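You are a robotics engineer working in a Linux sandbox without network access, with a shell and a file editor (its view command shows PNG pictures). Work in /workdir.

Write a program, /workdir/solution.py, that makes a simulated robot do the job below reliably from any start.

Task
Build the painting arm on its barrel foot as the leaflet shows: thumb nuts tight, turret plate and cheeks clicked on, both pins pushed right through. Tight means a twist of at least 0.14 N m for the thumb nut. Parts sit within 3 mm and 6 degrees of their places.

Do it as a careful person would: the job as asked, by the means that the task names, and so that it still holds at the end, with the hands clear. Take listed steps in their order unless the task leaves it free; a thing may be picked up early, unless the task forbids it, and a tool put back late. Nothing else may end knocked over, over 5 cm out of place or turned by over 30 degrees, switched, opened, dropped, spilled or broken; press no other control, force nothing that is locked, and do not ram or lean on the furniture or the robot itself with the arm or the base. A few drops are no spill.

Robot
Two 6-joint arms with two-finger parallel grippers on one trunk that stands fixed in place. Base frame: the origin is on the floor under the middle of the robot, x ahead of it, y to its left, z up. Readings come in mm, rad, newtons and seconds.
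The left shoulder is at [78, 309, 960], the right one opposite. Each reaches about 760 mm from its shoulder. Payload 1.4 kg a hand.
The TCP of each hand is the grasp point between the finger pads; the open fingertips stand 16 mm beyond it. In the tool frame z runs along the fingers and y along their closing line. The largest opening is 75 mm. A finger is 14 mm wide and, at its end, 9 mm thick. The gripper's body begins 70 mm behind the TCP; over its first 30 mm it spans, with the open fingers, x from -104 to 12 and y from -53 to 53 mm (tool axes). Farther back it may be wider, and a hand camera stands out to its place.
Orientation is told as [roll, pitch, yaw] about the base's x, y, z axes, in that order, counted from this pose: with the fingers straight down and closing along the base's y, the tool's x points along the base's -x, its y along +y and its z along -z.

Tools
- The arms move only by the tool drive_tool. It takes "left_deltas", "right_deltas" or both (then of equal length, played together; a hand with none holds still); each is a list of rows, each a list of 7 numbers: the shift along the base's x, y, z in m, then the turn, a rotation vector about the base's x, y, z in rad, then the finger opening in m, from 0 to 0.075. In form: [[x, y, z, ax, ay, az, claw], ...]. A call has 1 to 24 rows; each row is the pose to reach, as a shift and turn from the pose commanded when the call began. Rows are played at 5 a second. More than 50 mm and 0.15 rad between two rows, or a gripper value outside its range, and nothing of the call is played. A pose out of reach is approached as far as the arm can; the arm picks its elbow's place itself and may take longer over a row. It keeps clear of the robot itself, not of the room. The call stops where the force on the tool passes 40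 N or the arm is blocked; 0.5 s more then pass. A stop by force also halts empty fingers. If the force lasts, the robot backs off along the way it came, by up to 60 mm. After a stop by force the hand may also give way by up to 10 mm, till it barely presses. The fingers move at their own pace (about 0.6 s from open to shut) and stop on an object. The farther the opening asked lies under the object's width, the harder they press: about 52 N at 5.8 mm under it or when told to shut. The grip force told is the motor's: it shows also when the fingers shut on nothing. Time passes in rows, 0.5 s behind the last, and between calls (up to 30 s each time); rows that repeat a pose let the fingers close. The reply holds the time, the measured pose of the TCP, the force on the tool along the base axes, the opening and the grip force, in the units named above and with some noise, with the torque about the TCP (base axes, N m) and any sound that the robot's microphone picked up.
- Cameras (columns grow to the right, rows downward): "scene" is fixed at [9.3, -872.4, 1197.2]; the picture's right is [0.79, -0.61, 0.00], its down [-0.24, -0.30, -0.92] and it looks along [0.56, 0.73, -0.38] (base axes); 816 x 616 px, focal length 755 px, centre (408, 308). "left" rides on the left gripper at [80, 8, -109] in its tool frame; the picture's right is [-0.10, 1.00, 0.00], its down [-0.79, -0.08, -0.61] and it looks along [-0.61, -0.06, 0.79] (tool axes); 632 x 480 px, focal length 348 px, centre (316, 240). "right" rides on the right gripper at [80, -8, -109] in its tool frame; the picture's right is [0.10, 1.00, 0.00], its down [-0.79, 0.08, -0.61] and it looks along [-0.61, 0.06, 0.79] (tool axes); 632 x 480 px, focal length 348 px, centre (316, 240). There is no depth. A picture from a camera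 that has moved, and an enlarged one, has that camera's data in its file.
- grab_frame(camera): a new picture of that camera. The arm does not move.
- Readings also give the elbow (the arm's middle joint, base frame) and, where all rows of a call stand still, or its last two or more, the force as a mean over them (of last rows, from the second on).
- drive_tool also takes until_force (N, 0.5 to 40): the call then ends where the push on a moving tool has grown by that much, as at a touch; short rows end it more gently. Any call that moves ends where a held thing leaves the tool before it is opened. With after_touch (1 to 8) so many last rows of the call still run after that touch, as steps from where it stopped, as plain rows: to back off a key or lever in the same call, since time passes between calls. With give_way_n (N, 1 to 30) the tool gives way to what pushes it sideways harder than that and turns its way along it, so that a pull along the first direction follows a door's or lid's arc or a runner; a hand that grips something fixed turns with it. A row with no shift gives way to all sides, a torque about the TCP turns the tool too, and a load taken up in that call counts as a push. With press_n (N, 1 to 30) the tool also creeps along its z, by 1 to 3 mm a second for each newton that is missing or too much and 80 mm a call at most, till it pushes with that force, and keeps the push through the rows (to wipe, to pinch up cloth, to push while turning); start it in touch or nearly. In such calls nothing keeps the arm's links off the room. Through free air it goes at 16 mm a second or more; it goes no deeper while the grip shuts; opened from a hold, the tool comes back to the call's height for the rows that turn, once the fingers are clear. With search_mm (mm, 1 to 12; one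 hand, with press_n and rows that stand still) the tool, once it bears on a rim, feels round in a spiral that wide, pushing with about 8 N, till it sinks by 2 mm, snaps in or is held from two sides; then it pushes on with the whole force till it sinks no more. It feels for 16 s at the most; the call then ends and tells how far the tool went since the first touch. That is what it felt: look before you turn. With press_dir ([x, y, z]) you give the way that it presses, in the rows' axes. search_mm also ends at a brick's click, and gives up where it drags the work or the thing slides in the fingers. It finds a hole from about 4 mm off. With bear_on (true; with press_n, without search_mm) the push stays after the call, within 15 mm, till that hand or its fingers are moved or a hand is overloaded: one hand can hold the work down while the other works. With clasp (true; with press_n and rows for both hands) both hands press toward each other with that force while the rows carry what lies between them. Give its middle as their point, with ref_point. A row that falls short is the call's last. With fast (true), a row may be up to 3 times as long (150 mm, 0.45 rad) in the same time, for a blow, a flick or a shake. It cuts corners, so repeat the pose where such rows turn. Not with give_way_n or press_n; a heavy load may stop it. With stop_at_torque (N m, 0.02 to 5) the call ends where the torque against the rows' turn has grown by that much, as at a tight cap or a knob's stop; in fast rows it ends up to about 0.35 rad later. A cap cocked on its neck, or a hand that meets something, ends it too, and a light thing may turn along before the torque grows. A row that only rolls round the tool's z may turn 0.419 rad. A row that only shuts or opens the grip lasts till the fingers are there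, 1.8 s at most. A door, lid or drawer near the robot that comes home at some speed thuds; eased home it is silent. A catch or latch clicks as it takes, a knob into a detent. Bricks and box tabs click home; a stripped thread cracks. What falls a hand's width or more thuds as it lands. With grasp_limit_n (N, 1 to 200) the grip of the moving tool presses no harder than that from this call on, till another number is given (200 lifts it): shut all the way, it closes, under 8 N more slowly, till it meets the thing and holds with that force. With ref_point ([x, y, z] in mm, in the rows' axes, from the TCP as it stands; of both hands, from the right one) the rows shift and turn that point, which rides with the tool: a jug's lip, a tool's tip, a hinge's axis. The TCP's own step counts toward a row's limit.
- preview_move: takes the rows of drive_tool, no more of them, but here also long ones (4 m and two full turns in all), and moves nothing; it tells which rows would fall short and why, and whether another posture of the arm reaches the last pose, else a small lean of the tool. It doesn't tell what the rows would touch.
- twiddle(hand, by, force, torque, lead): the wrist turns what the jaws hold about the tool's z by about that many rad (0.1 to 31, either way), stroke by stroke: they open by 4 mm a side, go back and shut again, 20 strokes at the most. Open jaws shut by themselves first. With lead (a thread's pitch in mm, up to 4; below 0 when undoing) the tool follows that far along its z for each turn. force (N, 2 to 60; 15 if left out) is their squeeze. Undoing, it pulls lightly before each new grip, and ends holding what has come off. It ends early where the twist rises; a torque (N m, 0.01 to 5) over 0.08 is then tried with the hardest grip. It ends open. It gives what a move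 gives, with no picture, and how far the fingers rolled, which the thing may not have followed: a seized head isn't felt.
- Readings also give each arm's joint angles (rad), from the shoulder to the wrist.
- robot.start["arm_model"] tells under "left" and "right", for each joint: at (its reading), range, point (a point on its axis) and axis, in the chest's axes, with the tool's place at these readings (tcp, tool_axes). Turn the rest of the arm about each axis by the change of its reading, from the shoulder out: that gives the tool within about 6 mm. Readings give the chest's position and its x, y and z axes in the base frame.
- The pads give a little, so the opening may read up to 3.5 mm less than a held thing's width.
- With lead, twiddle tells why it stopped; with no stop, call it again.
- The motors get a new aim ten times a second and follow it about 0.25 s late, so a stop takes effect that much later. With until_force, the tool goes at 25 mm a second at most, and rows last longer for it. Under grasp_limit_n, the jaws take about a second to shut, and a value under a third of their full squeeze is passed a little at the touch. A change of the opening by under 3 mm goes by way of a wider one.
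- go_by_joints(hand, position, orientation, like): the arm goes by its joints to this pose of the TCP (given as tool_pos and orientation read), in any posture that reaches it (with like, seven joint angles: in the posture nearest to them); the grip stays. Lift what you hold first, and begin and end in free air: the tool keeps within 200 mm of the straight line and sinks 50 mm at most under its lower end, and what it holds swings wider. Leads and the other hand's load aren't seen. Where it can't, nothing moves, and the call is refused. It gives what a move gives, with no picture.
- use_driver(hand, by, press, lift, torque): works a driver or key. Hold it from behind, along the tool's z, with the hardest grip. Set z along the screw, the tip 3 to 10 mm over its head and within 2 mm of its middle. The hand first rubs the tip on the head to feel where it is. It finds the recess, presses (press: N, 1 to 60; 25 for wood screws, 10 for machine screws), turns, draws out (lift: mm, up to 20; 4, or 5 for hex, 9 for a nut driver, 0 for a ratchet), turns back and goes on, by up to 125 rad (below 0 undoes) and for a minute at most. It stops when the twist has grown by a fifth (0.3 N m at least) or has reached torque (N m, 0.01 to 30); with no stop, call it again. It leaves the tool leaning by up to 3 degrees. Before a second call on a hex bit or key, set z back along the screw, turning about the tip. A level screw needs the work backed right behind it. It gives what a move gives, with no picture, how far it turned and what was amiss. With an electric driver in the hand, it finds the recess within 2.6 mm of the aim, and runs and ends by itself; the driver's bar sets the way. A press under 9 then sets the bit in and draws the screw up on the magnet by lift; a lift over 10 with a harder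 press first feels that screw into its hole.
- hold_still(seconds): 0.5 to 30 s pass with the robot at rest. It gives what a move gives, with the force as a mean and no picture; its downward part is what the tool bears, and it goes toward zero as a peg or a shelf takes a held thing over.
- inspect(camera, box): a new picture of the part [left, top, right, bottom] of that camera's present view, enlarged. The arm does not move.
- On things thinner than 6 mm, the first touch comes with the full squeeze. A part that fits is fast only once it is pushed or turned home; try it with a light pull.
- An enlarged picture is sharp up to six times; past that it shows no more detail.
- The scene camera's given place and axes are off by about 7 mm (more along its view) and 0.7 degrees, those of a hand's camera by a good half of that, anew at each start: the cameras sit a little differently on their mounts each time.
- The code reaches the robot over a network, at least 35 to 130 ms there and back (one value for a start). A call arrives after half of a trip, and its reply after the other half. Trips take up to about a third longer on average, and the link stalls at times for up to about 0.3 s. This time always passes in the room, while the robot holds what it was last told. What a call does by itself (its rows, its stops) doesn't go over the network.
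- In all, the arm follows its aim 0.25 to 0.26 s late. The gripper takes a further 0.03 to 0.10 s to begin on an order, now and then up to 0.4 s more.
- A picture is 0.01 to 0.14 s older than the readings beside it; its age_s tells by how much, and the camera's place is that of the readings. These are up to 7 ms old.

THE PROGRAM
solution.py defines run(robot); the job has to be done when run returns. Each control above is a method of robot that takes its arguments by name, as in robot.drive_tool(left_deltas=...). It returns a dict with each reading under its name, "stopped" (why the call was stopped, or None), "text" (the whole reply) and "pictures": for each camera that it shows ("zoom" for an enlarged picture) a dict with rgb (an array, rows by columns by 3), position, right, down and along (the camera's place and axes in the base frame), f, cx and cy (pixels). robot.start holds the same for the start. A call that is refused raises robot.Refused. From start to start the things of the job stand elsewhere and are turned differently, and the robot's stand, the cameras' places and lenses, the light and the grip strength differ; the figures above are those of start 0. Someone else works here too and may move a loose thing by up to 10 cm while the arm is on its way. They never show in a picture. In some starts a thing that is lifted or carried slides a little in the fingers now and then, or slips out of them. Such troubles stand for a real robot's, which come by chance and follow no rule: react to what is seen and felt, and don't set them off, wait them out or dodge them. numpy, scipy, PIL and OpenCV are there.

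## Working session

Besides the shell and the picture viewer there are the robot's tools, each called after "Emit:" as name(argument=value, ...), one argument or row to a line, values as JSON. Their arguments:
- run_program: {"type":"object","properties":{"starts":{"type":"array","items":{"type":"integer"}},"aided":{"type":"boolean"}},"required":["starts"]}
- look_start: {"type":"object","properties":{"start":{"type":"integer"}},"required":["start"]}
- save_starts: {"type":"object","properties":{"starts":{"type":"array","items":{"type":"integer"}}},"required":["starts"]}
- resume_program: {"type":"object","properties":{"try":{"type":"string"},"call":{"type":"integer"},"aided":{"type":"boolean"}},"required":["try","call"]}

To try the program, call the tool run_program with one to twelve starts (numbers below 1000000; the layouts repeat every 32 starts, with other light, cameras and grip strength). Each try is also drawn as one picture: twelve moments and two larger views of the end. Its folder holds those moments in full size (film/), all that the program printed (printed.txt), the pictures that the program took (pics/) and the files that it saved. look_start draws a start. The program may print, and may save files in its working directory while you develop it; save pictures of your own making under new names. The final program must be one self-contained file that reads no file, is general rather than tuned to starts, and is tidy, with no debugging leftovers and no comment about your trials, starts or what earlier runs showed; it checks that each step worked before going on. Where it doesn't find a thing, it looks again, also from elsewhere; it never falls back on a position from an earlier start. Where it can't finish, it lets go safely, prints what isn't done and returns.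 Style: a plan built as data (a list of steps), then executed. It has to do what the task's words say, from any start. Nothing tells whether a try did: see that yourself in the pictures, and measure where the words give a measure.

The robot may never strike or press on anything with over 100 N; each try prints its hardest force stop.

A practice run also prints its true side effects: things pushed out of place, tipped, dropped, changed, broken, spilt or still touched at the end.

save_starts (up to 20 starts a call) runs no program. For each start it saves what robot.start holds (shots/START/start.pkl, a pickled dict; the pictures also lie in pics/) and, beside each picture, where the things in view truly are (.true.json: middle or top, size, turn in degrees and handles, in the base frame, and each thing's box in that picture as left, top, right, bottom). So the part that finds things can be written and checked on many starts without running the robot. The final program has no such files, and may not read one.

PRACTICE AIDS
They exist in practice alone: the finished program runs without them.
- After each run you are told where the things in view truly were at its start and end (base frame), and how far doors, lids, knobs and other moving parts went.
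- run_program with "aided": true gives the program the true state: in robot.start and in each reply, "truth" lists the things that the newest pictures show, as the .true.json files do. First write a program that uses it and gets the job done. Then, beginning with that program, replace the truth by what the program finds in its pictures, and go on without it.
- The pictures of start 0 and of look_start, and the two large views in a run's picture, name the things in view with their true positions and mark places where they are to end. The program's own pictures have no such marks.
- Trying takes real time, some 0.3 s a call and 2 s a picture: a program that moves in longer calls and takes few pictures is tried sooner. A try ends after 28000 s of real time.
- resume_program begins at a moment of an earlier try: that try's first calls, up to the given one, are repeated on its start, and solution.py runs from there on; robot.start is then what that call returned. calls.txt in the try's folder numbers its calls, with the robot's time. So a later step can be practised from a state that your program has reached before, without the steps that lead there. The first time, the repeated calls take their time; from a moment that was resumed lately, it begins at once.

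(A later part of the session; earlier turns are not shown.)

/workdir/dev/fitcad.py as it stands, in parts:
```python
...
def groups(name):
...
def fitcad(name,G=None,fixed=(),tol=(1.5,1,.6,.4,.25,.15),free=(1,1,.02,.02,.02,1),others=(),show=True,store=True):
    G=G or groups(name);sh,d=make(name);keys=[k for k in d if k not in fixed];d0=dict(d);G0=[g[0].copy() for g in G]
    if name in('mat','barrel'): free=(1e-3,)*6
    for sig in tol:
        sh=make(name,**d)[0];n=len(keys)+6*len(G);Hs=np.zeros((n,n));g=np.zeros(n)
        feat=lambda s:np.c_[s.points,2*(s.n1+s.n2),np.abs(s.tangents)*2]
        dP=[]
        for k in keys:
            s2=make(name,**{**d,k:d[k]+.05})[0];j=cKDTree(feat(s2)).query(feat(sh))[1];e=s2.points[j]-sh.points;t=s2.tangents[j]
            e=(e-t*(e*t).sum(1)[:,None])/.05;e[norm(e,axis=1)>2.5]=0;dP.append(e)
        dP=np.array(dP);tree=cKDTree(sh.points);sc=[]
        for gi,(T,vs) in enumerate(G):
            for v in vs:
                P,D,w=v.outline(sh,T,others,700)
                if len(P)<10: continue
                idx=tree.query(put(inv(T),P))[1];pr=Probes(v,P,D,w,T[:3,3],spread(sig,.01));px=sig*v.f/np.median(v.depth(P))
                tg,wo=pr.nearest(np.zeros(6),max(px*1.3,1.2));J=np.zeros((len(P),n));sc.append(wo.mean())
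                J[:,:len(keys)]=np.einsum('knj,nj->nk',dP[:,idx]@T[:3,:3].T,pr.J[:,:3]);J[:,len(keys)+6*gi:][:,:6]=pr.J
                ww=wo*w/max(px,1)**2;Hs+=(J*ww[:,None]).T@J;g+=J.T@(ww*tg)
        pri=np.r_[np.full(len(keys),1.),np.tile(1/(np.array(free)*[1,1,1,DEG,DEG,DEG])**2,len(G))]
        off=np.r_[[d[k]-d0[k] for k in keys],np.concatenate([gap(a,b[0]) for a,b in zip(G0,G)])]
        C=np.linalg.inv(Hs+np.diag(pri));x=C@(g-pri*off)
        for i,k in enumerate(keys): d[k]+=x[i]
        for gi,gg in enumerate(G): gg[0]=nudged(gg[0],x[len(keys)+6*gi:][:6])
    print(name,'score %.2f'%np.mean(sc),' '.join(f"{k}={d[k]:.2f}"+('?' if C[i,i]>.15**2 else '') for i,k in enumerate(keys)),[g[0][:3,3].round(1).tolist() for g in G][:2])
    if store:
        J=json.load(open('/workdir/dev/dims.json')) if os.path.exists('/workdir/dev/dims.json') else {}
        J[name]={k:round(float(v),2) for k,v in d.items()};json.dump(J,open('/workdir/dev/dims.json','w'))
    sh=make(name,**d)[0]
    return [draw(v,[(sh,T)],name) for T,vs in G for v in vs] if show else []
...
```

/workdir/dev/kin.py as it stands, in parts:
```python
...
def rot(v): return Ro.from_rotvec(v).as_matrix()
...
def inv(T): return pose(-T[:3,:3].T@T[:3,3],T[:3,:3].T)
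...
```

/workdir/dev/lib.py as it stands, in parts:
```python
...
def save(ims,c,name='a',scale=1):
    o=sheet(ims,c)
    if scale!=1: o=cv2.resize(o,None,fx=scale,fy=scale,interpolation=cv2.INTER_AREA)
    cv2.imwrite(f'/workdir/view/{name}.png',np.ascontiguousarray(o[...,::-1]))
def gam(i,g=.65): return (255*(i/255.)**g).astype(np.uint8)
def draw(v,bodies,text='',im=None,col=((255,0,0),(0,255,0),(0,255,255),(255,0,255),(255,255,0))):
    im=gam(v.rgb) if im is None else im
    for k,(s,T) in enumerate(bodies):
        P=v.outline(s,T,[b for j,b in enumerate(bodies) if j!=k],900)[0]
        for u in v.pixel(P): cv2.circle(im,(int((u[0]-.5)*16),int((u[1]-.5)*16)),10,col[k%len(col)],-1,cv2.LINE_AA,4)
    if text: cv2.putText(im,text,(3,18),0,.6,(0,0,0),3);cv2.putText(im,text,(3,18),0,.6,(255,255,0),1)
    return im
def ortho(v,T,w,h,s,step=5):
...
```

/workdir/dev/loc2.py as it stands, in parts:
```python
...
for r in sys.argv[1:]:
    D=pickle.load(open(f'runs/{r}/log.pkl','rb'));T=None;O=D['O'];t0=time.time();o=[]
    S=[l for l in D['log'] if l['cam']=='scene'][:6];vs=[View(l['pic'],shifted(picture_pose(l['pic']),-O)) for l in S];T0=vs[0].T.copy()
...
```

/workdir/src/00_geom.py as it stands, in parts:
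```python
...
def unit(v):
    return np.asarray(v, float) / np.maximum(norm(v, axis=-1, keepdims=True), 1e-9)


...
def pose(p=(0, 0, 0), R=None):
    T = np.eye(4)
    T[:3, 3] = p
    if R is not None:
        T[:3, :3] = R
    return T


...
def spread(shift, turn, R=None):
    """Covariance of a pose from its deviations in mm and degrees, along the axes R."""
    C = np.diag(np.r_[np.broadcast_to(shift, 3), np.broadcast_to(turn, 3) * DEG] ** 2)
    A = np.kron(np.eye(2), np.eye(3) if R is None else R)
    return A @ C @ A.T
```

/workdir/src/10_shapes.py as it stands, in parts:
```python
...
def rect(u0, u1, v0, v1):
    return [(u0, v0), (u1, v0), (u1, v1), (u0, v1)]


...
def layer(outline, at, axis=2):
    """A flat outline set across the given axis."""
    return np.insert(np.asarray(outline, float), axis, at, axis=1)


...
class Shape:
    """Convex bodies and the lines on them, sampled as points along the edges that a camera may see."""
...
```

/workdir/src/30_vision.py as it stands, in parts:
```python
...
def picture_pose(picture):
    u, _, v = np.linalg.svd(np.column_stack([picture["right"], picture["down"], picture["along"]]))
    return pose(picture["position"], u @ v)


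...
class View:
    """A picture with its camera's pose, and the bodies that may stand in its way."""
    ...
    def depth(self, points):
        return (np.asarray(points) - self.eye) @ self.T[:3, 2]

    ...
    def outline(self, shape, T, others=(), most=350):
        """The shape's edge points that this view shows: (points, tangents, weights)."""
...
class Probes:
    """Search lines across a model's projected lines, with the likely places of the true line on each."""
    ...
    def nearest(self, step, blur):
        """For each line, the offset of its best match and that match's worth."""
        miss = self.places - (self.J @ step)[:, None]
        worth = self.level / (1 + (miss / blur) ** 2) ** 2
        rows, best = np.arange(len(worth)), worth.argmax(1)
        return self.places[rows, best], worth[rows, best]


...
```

View /workdir/view/a.png

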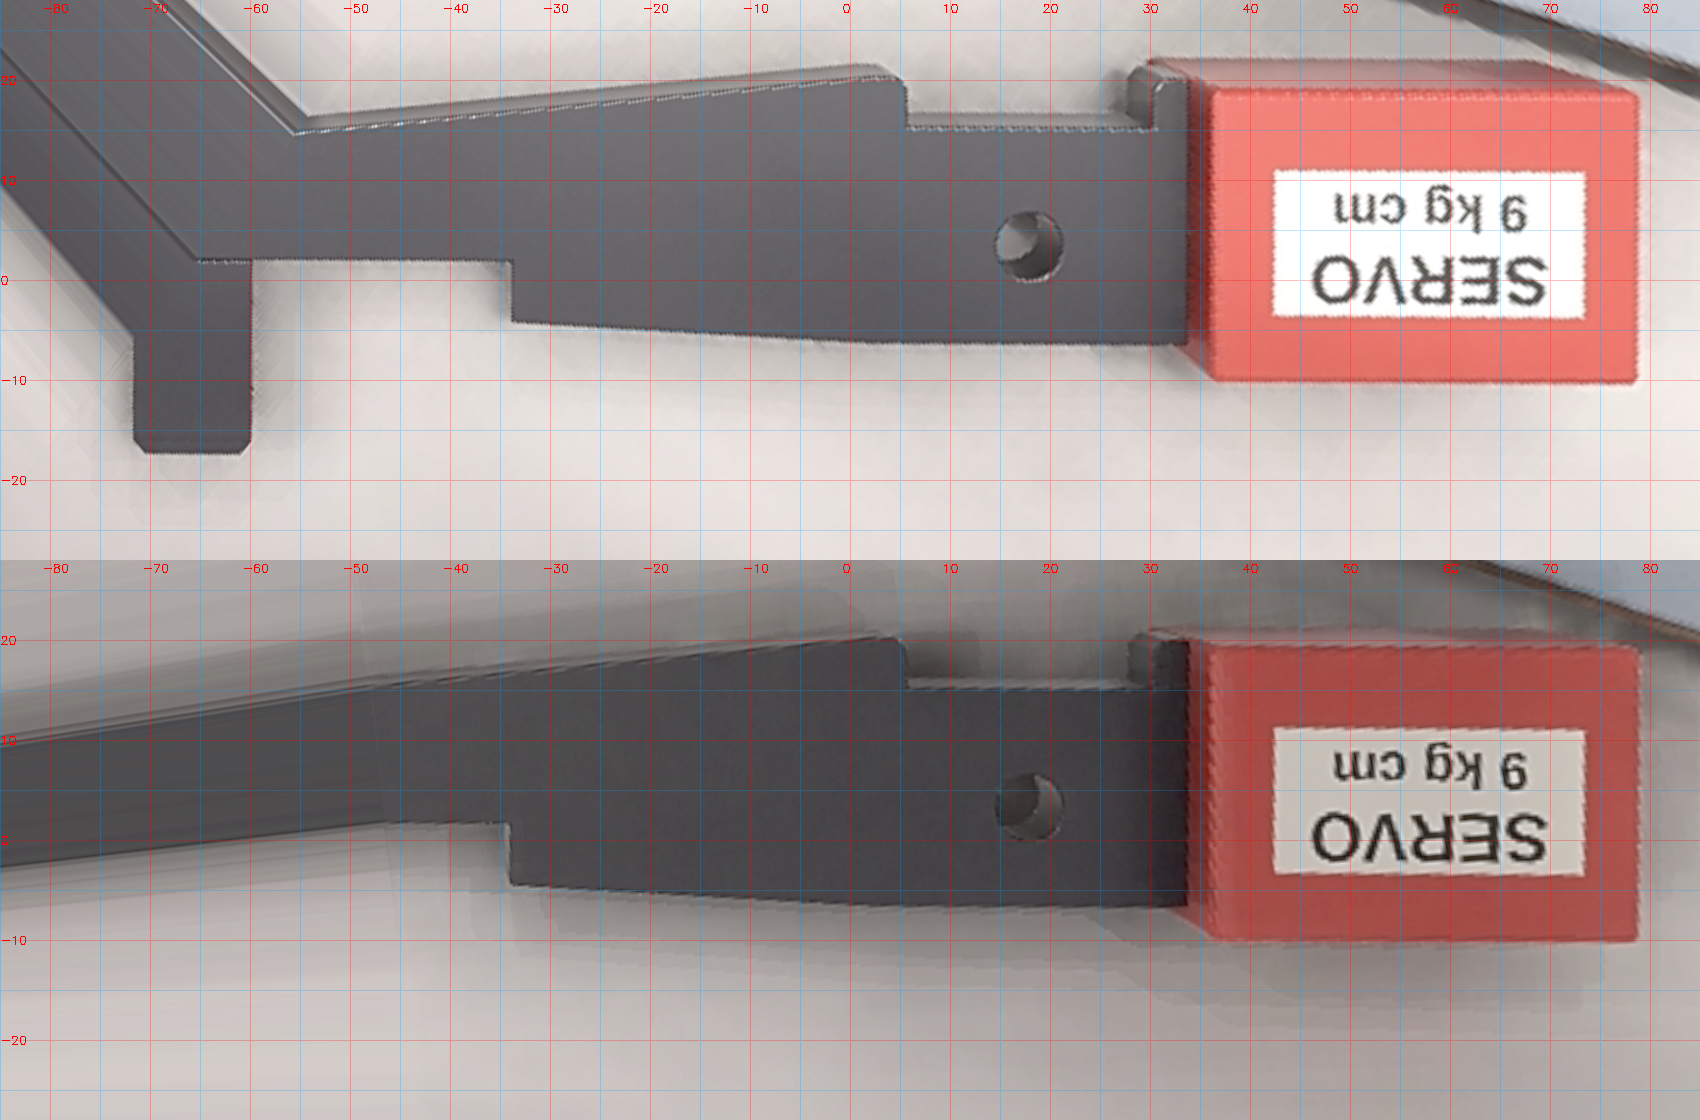

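```bash
cd /workdir; cat > /tmp/o.py <<'E'
import sys;sys.path.insert(0,'dev')
from fitcad import *
ims=[]
G=groups('block')
T,vs=G[0]
for v in vs[:2]: ims.append(ortho(v,T@pose([0,0,22],rz(np.pi/2)),76,40,12))
D=pickle.load(open('runs/007_start0/log.pkl','rb'));L=D['log'];O=D['O']
for k,c in((13,(-114,-130,15)),(17,(-114,-130,15)),(19,(-120,-190,15)),(23,(-120,-190,15))):
    ims.append(ortho(View(L[k]['pic'],L[k]['Tm']),pose(c),76,40,12))
save(ims,2)
ims=[]
MNT={s:pose([80,-7.7*s,-109.2],None) for s in(1,)}
for k,R,w in((44,0,0),(47,0,0),(59,0,0),(53,1,0),(38,1,0),(35,1,0)):
    l=L[k];mount=inv(l['T'])@picture_pose(l['pic']);tool=l['Tm']@inv(mount);v=View(L[k+1]['pic'],L[k+1]['Tm'])
    e=put(inv(tool),v.eye);print(k,unit(e),l['w'])
    if R==0: P=pose([-20,np.sign(e[1])*(l['w']/2+3),-90],np.array([[1,0,0],[0,0,1],[0,-1,0.]]))
    else: P=pose([5,0,-90],np.array([[0,0,-1],[1,0,0],[0,-1,0.]]))
    ims.append(ortho(v,tool@P,240,240,2.7,10))
save(ims,3,'b')
E
python /tmp/o.py
```

```text
44 [ 0.05  0.96 -0.27] 74.7
47 [ 0.05  0.96 -0.27] 20.6
59 [ 0.   -0.96 -0.29] 20.6
53 [ 0.96 -0.07 -0.27] 20.6
38 [ 0.94  0.21 -0.27] 74.7
35 [ 0.8  -0.53 -0.28] 74.7
```

View /workdir/view/a.png

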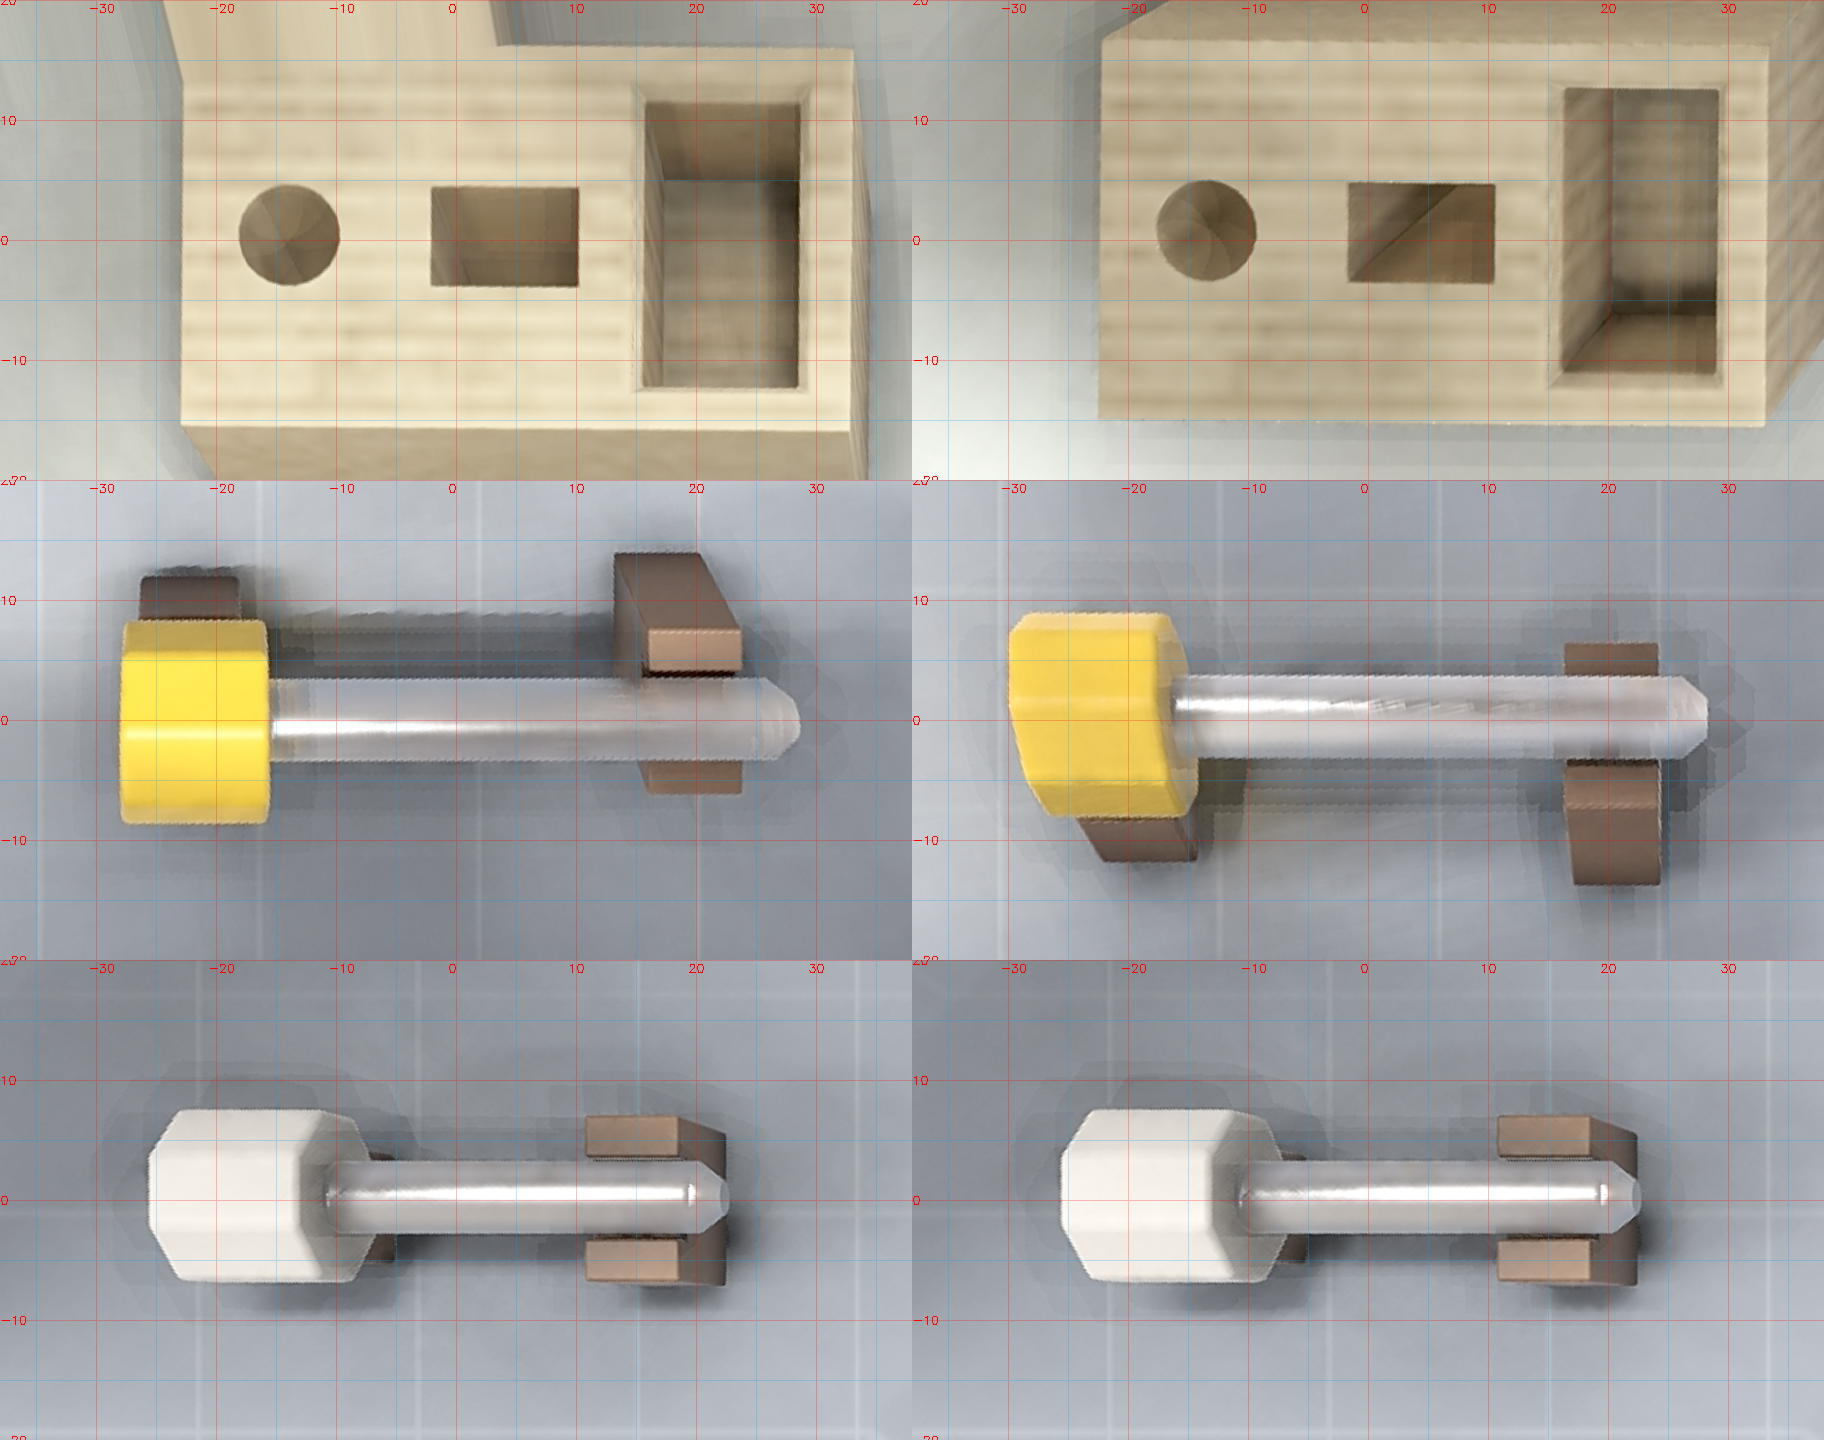

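View /workdir/view/b.png

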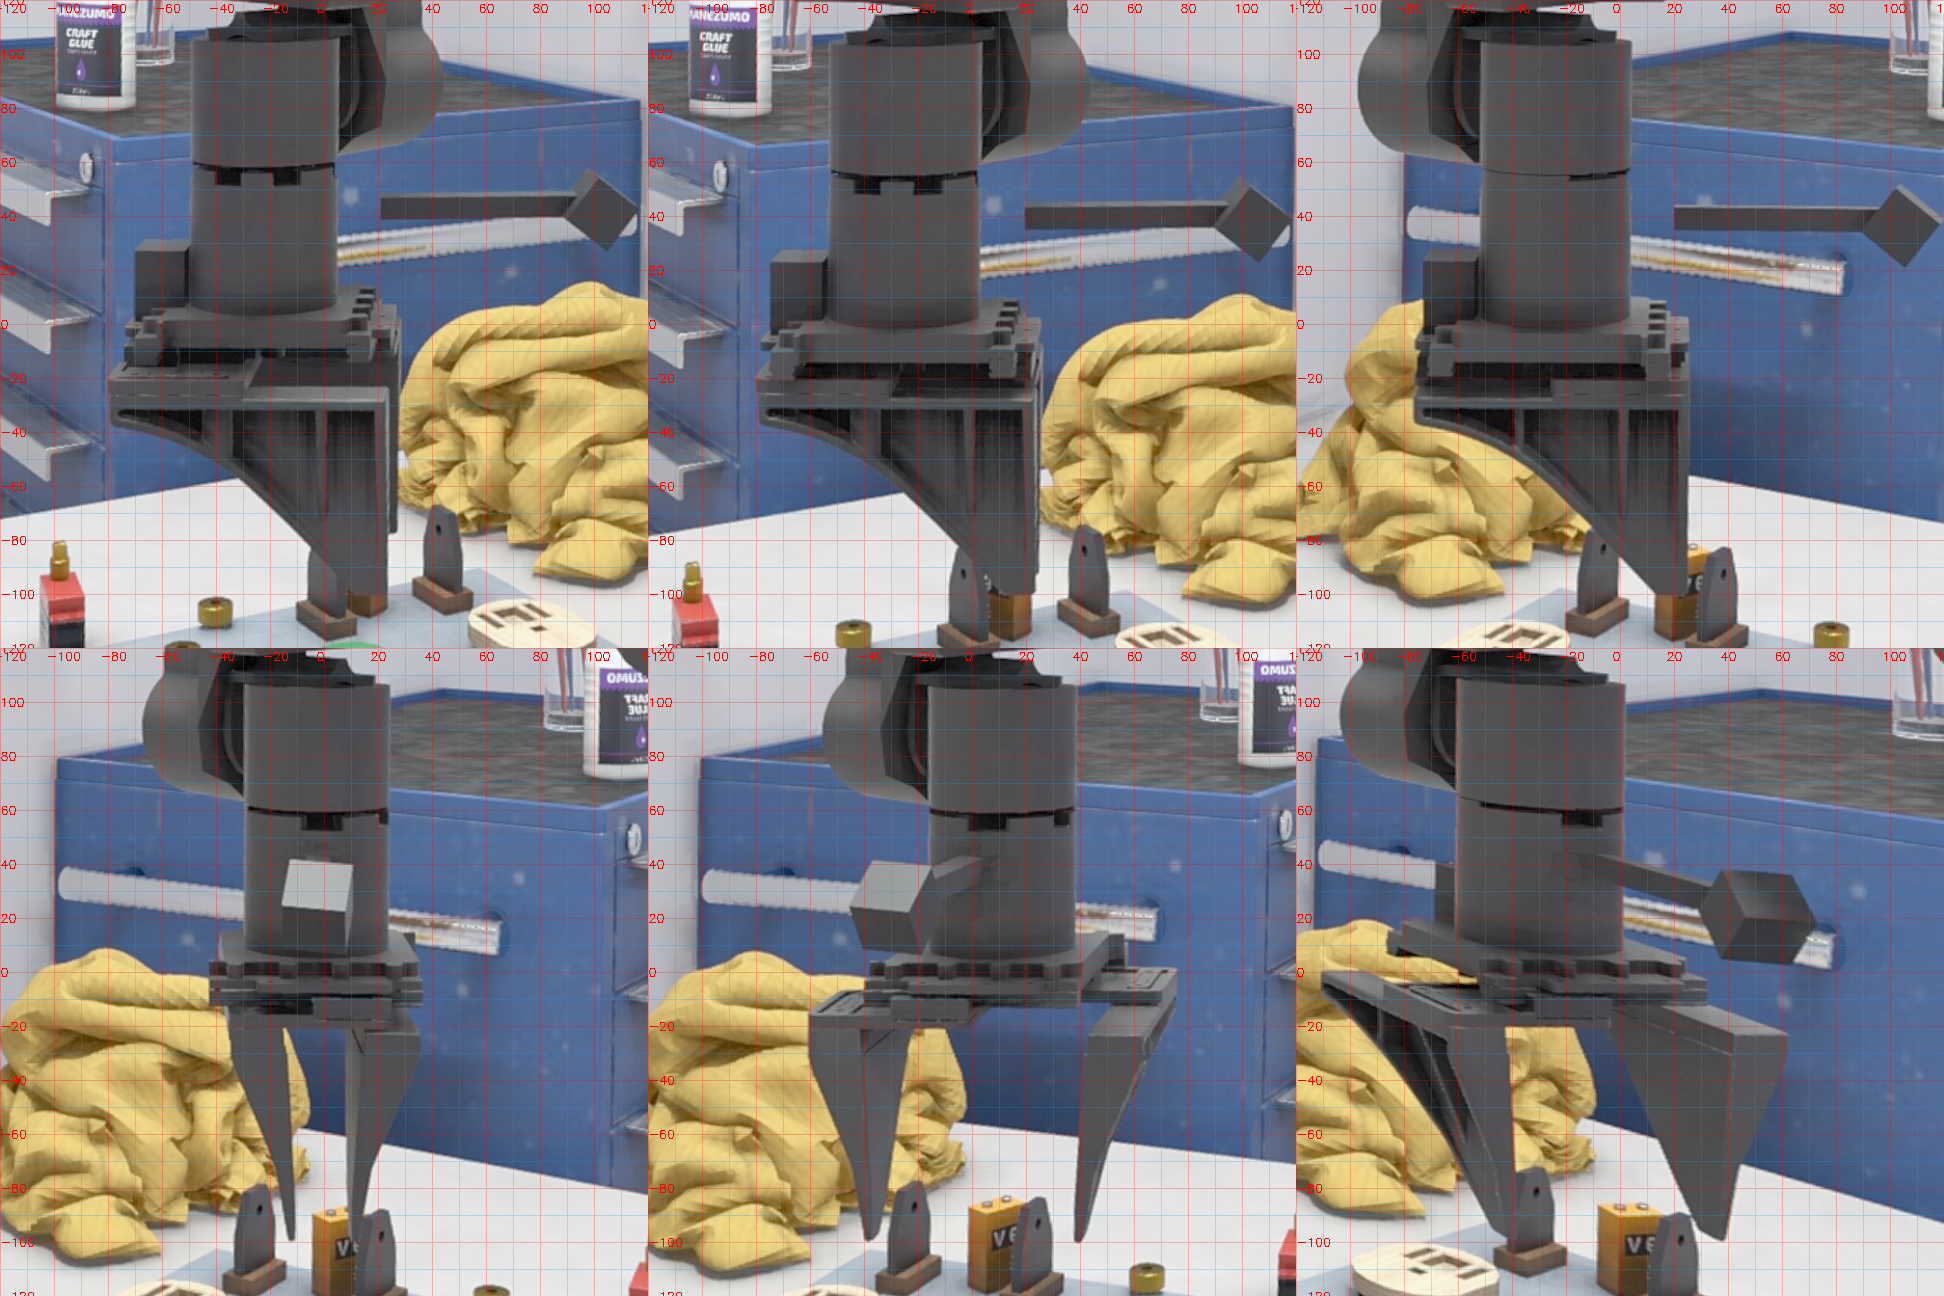

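```bash
cd /workdir; cat > /tmp/o.py <<'E'
import sys;sys.path.insert(0,'dev')
from lib import *
L=pickle.load(open('runs/007_start6/log.pkl','rb'))['log']
ims=[gam(L[k]['pic']['rgb'],.5) for k in(18,20,22)]+[cv2.resize(gam(L[k]['pic']['rgb'],.5),(632,480),interpolation=cv2.INTER_AREA) for k in(25,31,34,46,49,55)]
save(ims,3)
E
python /tmp/o.py
```

```text
(no output)
```

View /workdir/view/a.png

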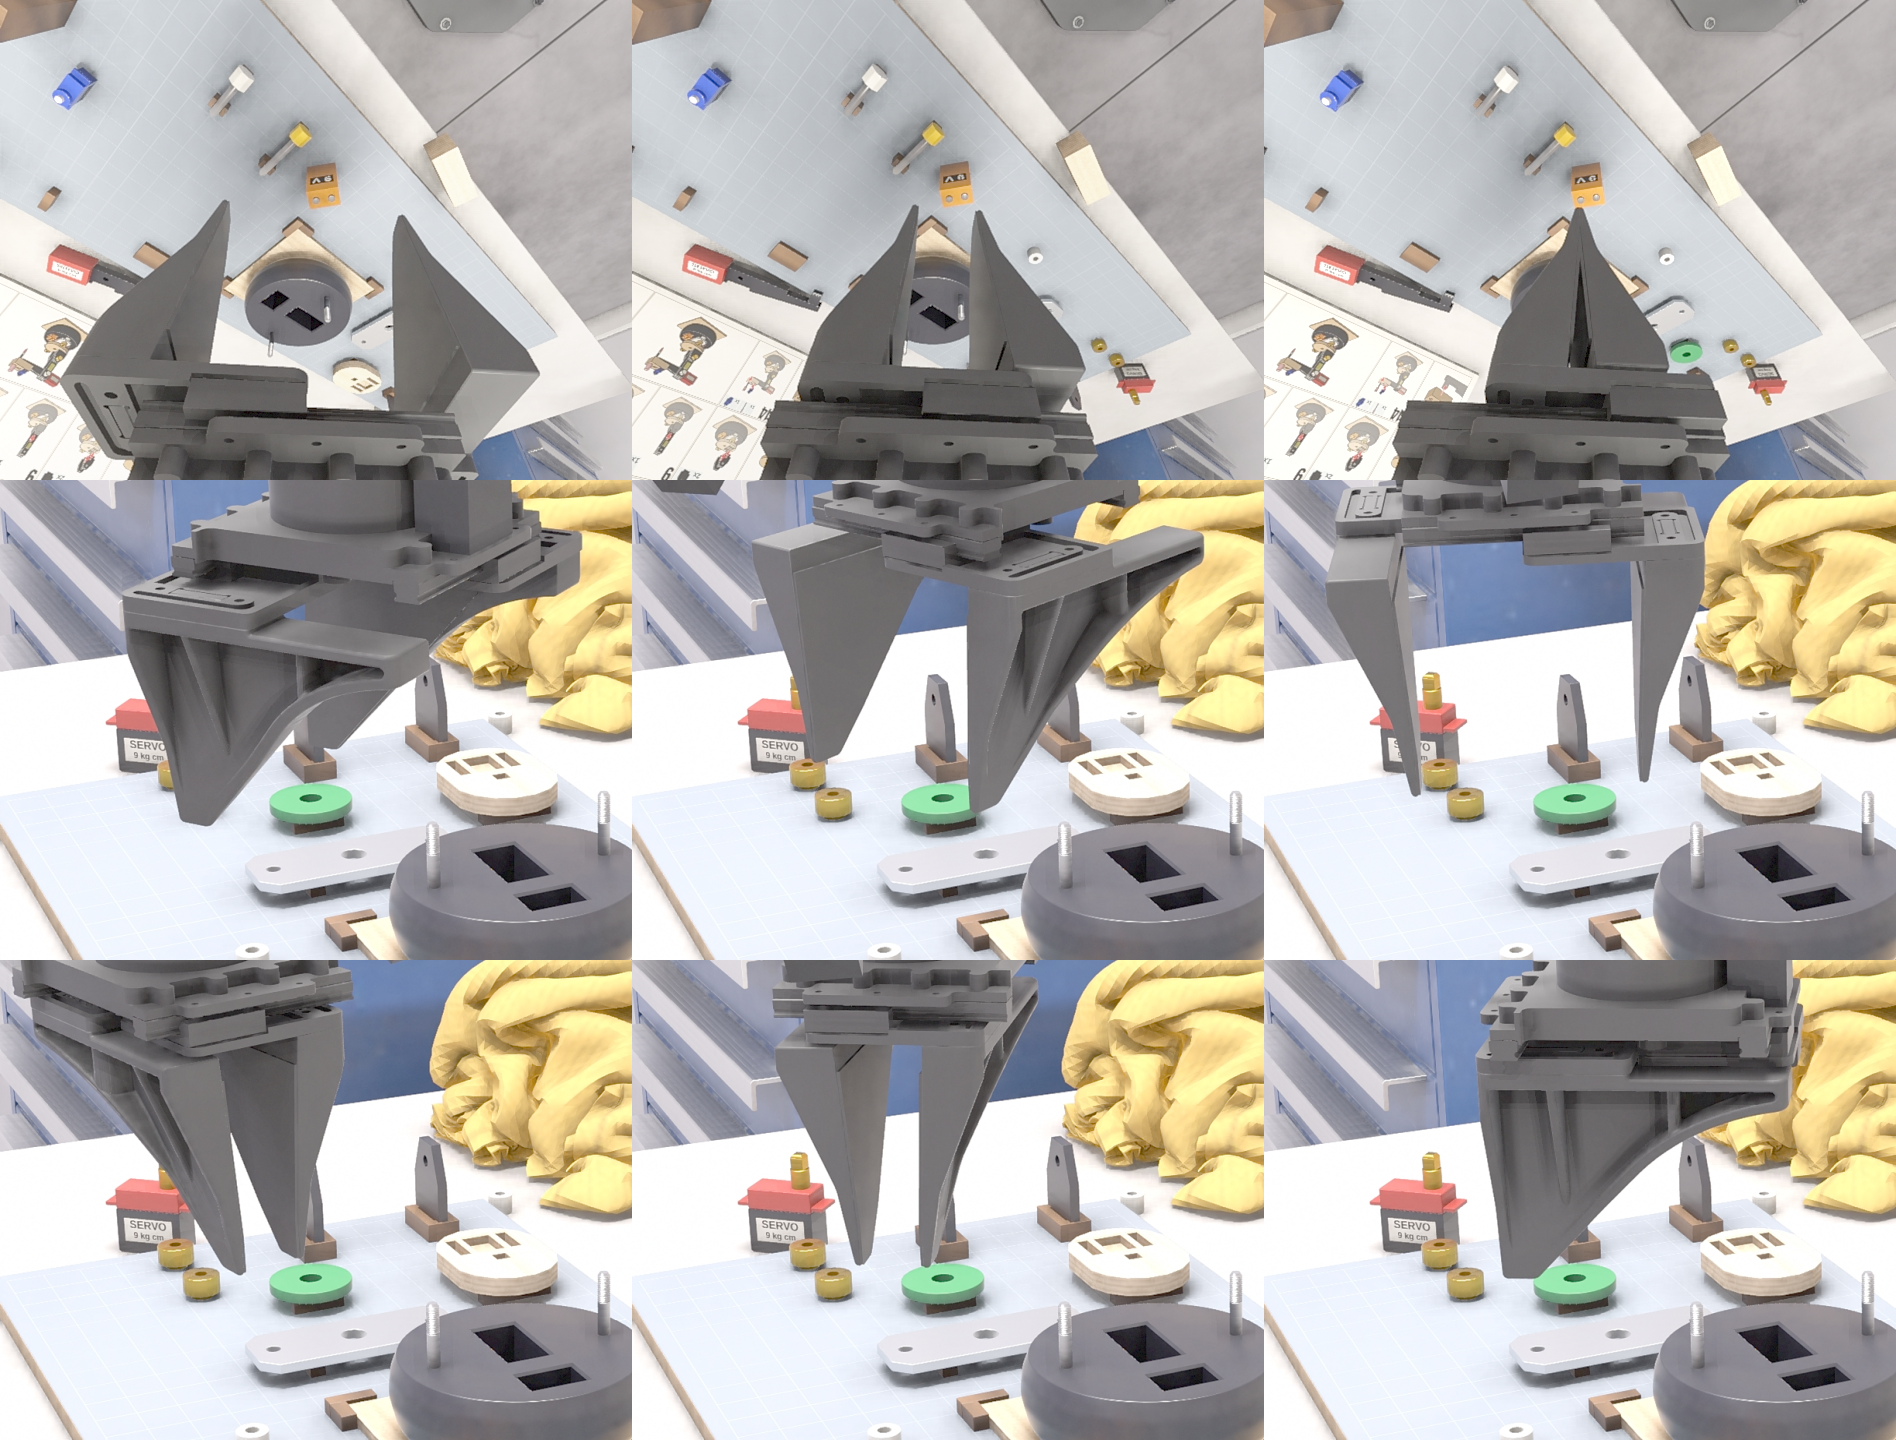

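```bash
cd /workdir; cat > dev/fitfinger.py <<'E'
from cad import *
from scipy.spatial import cKDTree
import kin
Z=[10,-5,-20,-35,-48]
P=np.array([[3,-7,0,2.5],[4,-18,0,5],[4.5,-33,0,10],[5,-50,0,17],[5,-72,0,22]],float)
def finger(P,s):
    L=[layer(rect(p[1],p[0],s*p[2],s*p[3]),z) for p,z in zip(P,Z)]
    return Shape([np.r_[a,b] for a,b in zip(L,L[1:])],step=1.0)
body=Shape([box(-100,8,-40,40,-90,-62)])
runs=['007_start0','007_start6'];obs=[];M=[]
for ri,r in enumerate(runs):
    L=pickle.load(open(f'runs/{r}/log.pkl','rb'))['log']
    for k,l in enumerate(L):
        if l['tag'] in('self','grip') and l['cam']!='scene':
            m=inv(l['T'])@picture_pose(l['pic'])
            obs.append((ri,View(l['pic'],l['Tm']),l['Tm'],l['w']))
            if l['tag']=='grip': obs.append((ri,View(L[k+2]['pic'],L[k+2]['Tm']),l['Tm'],l['w']))
    M.append(inv(m))
print('mount',inv(M[0]));M0=[m.copy() for m in M];P0=P.copy();dw=0
for sig in(3,2.5,2,1.5,1,.7,.5,.4,.3,.2):
    n=P.size+13;H=np.zeros((n,n));g=np.zeros(n);sc=[]
    for s in(1,-1):
        sh=finger(P,s);ot=finger(P,-s);feat=lambda s:np.c_[s.points,2*(s.n1+s.n2),np.abs(s.tangents)*2];dP=[]
        for k in range(P.size):
            Q=P.copy();Q.flat[k]+=.05;s2=finger(Q,s);j=cKDTree(feat(s2)).query(feat(sh))[1];e=s2.points[j]-sh.points;t=s2.tangents[j]
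            e=(e-t*(e*t).sum(1)[:,None])/.05;e[norm(e,axis=1)>2.5]=0;dP.append(e)
        dP=np.array(dP);tree=cKDTree(sh.points)
        for ri,v,C,w in obs:
            tool=C@M[ri];T=tool@pose([0,s*(w+dw)/2,0]);To=tool@pose([0,-s*(w+dw)/2,0])
            X,D,wt=v.outline(sh,T,[(ot,To),(body,tool)],700);loc=put(inv(T),X);ok=(wt==1)&(loc[:,2]>-46);X,D,wt,loc=X[ok],D[ok],wt[ok],loc[ok]
            if len(X)<10: continue
            idx=tree.query(loc)[1];pr=Probes(v,X,D,wt,tool[:3,3],spread(sig,.01));px=sig*v.f/np.median(v.depth(X))
            tg,wo=pr.nearest(np.zeros(6),max(px*1.3,1.2));J=np.zeros((len(X),n));sc.append(wo.mean());R=tool[:3,:3]
            J[:,:P.size]=np.einsum('knj,nj->nk',dP[:,idx]@R.T,pr.J[:,:3]);J[:,P.size+6*ri:][:,:6]=pr.J@np.kron(np.eye(2),R);J[:,-1]=pr.J[:,:3]@R[:,1]*s/2
            ww=wo/max(px,1)**2;H+=(J*ww[:,None]).T@J;g+=J.T@(ww*tg)
    pri=np.r_[np.full(P.size,.1),np.tile(1/(np.array([3,3,3,.4*DEG,.4*DEG,.4*DEG]))**2,2),1e4];pri[2]=1e4
    off=np.r_[(P-P0).ravel(),*[gap(pose(),inv(a)@b) for a,b in zip(M0,M)],dw]
    x=np.linalg.solve(H+np.diag(pri),g-pri*off);P+=x[:P.size].reshape(P.shape);dw+=x[-1]
    for ri in(0,1): d=x[P.size+6*ri:][:6];M[ri]=M[ri]@pose(d[:3],rot(d[3:]))
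print(P,dw,np.mean(sc),[gap(pose(),inv(a)@b)*[1,1,1,57,57,57] for a,b in zip(M0,M)])
for ri,r in enumerate(runs):
    L=pickle.load(open(f'runs/{r}/log.pkl','rb'))['log']
    for l in L:
        if l['tag']=='touch':
            T=l['Tm']@M[ri];print(r,'TCP z %.2f'%T[2,3],'front/back tip',put(T,[[P[0,0],0,10],[P[0,1],0,10]])[:,2],'read',l['T'][2,3]-752,'F',l['F'][2],l['w'])
    A=[];b=[]
    for l in L:
        if l['tag']=='grip' and l['cam']!='scene':
            T=l['Tm']@M[ri];w=put(l['T'],[-44,0,0]);A.append(np.c_[T[:2,:2],-np.eye(2)]);b.append(w[:2]-T[:2,3])
    print('axis at',np.linalg.lstsq(np.vstack(A),np.concatenate(b),rcond=None)[0][:2])
ims=[cv2.resize(draw(v,[(finger(P,s),C@M[ri]@pose([0,s*w/2,0])) for s in(1,-1)]),(632,480),interpolation=cv2.INTER_AREA) for ri,v,C,w in [obs[k] for k in(0,3,6,12,33,39)]]
save(ims,3)
E
python dev/fitfinger.py
```

```text
mount [[   0.1    -0.79   -0.61   80.85]
 [   1.      0.08    0.06   -7.72]
 [  -0.     -0.61    0.79 -109.08]
 [   0.      0.      0.      1.  ]]
[[  3.11  -8.13  -0.01   2.95]
 [  3.15 -21.32  -0.05   5.3 ]
 [  3.21 -35.3    0.96   8.38]
 [  2.72 -47.75   1.75  15.23]
 [  3.11 -65.75   3.08  20.13]] -0.004710507092714951 0.5009636674736213 [array([ 1.23, -0.06,  0.46,  0.22, -0.53,  0.09]), array([-5.47,  0.77,  9.87,  0.61, -1.53,  0.32])]
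007_start0 TCP z 38.65 front/back tip [28.36 29.9 ] read 45.5 F 1.0 0.0
007_start0 TCP z 18.31 front/back tip [8.01 9.55] read 25.5 F 1.0 0.0
007_start0 TCP z 18.07 front/back tip [7.77 9.33] read 24.700000000000045 F 5.8 0.0
007_start0 TCP z 18.17 front/back tip [7.87 9.43] read 24.200000000000045 F 6.0 0.0
007_start0 TCP z 18.10 front/back tip [7.8  9.35] read 23.700000000000045 F 8.4 0.0
007_start0 TCP z 18.01 front/back tip [7.71 9.28] read 23.200000000000045 F 12.6 0.0
007_start0 TCP z 18.10 front/back tip [7.81 9.35] read 24.100000000000023 F 7.1 0.0
007_start0 TCP z 18.19 front/back tip [7.9  9.44] read 25.5 F 2.1 0.0
007_start0 TCP z 19.18 front/back tip [ 8.89 10.39] read 26.700000000000045 F -1.5 0.0
007_start0 TCP z 22.96 front/back tip [12.67 14.15] read 31.0 F -2.2 0.0
007_start0 TCP z 19.46 front/back tip [ 9.17 10.64] read 25.0 F 8.7 0.0
axis at [-47.61   0.08]
007_start6 TCP z 40.18 front/back tip [29.78 32.16] read 44.60000000000002 F 1.3 0.0
007_start6 TCP z 13.77 front/back tip [3.37 5.78] read 18.299999999999955 F 1.0 0.0
007_start6 TCP z 13.38 front/back tip [2.98 5.38] read 17.600000000000023 F 3.1 0.0
007_start6 TCP z 13.34 front/back tip [2.94 5.34] read 17.200000000000045 F 4.9 0.0
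007_start6 TCP z 13.25 front/back tip [2.85 5.26] read 17.0 F 9.5 0.0
007_start6 TCP z 13.26 front/back tip [2.86 5.27] read 16.600000000000023 F 9.5 0.0
007_start6 TCP z 13.34 front/back tip [2.94 5.34] read 17.399999999999977 F 5.4 0.0
007_start6 TCP z 13.46 front/back tip [3.06 5.46] read 18.200000000000045 F 0.1 0.0
007_start6 TCP z 14.82 front/back tip [4.42 6.81] read 20.0 F -0.5 0.0
007_start6 TCP z 16.05 front/back tip [5.65 7.98] read 21.399999999999977 F -2.0 0.0
007_start6 TCP z 13.21 front/back tip [2.82 5.12] read 16.5 F 9.4 0.0
axis at [-46.67   0.36]
```

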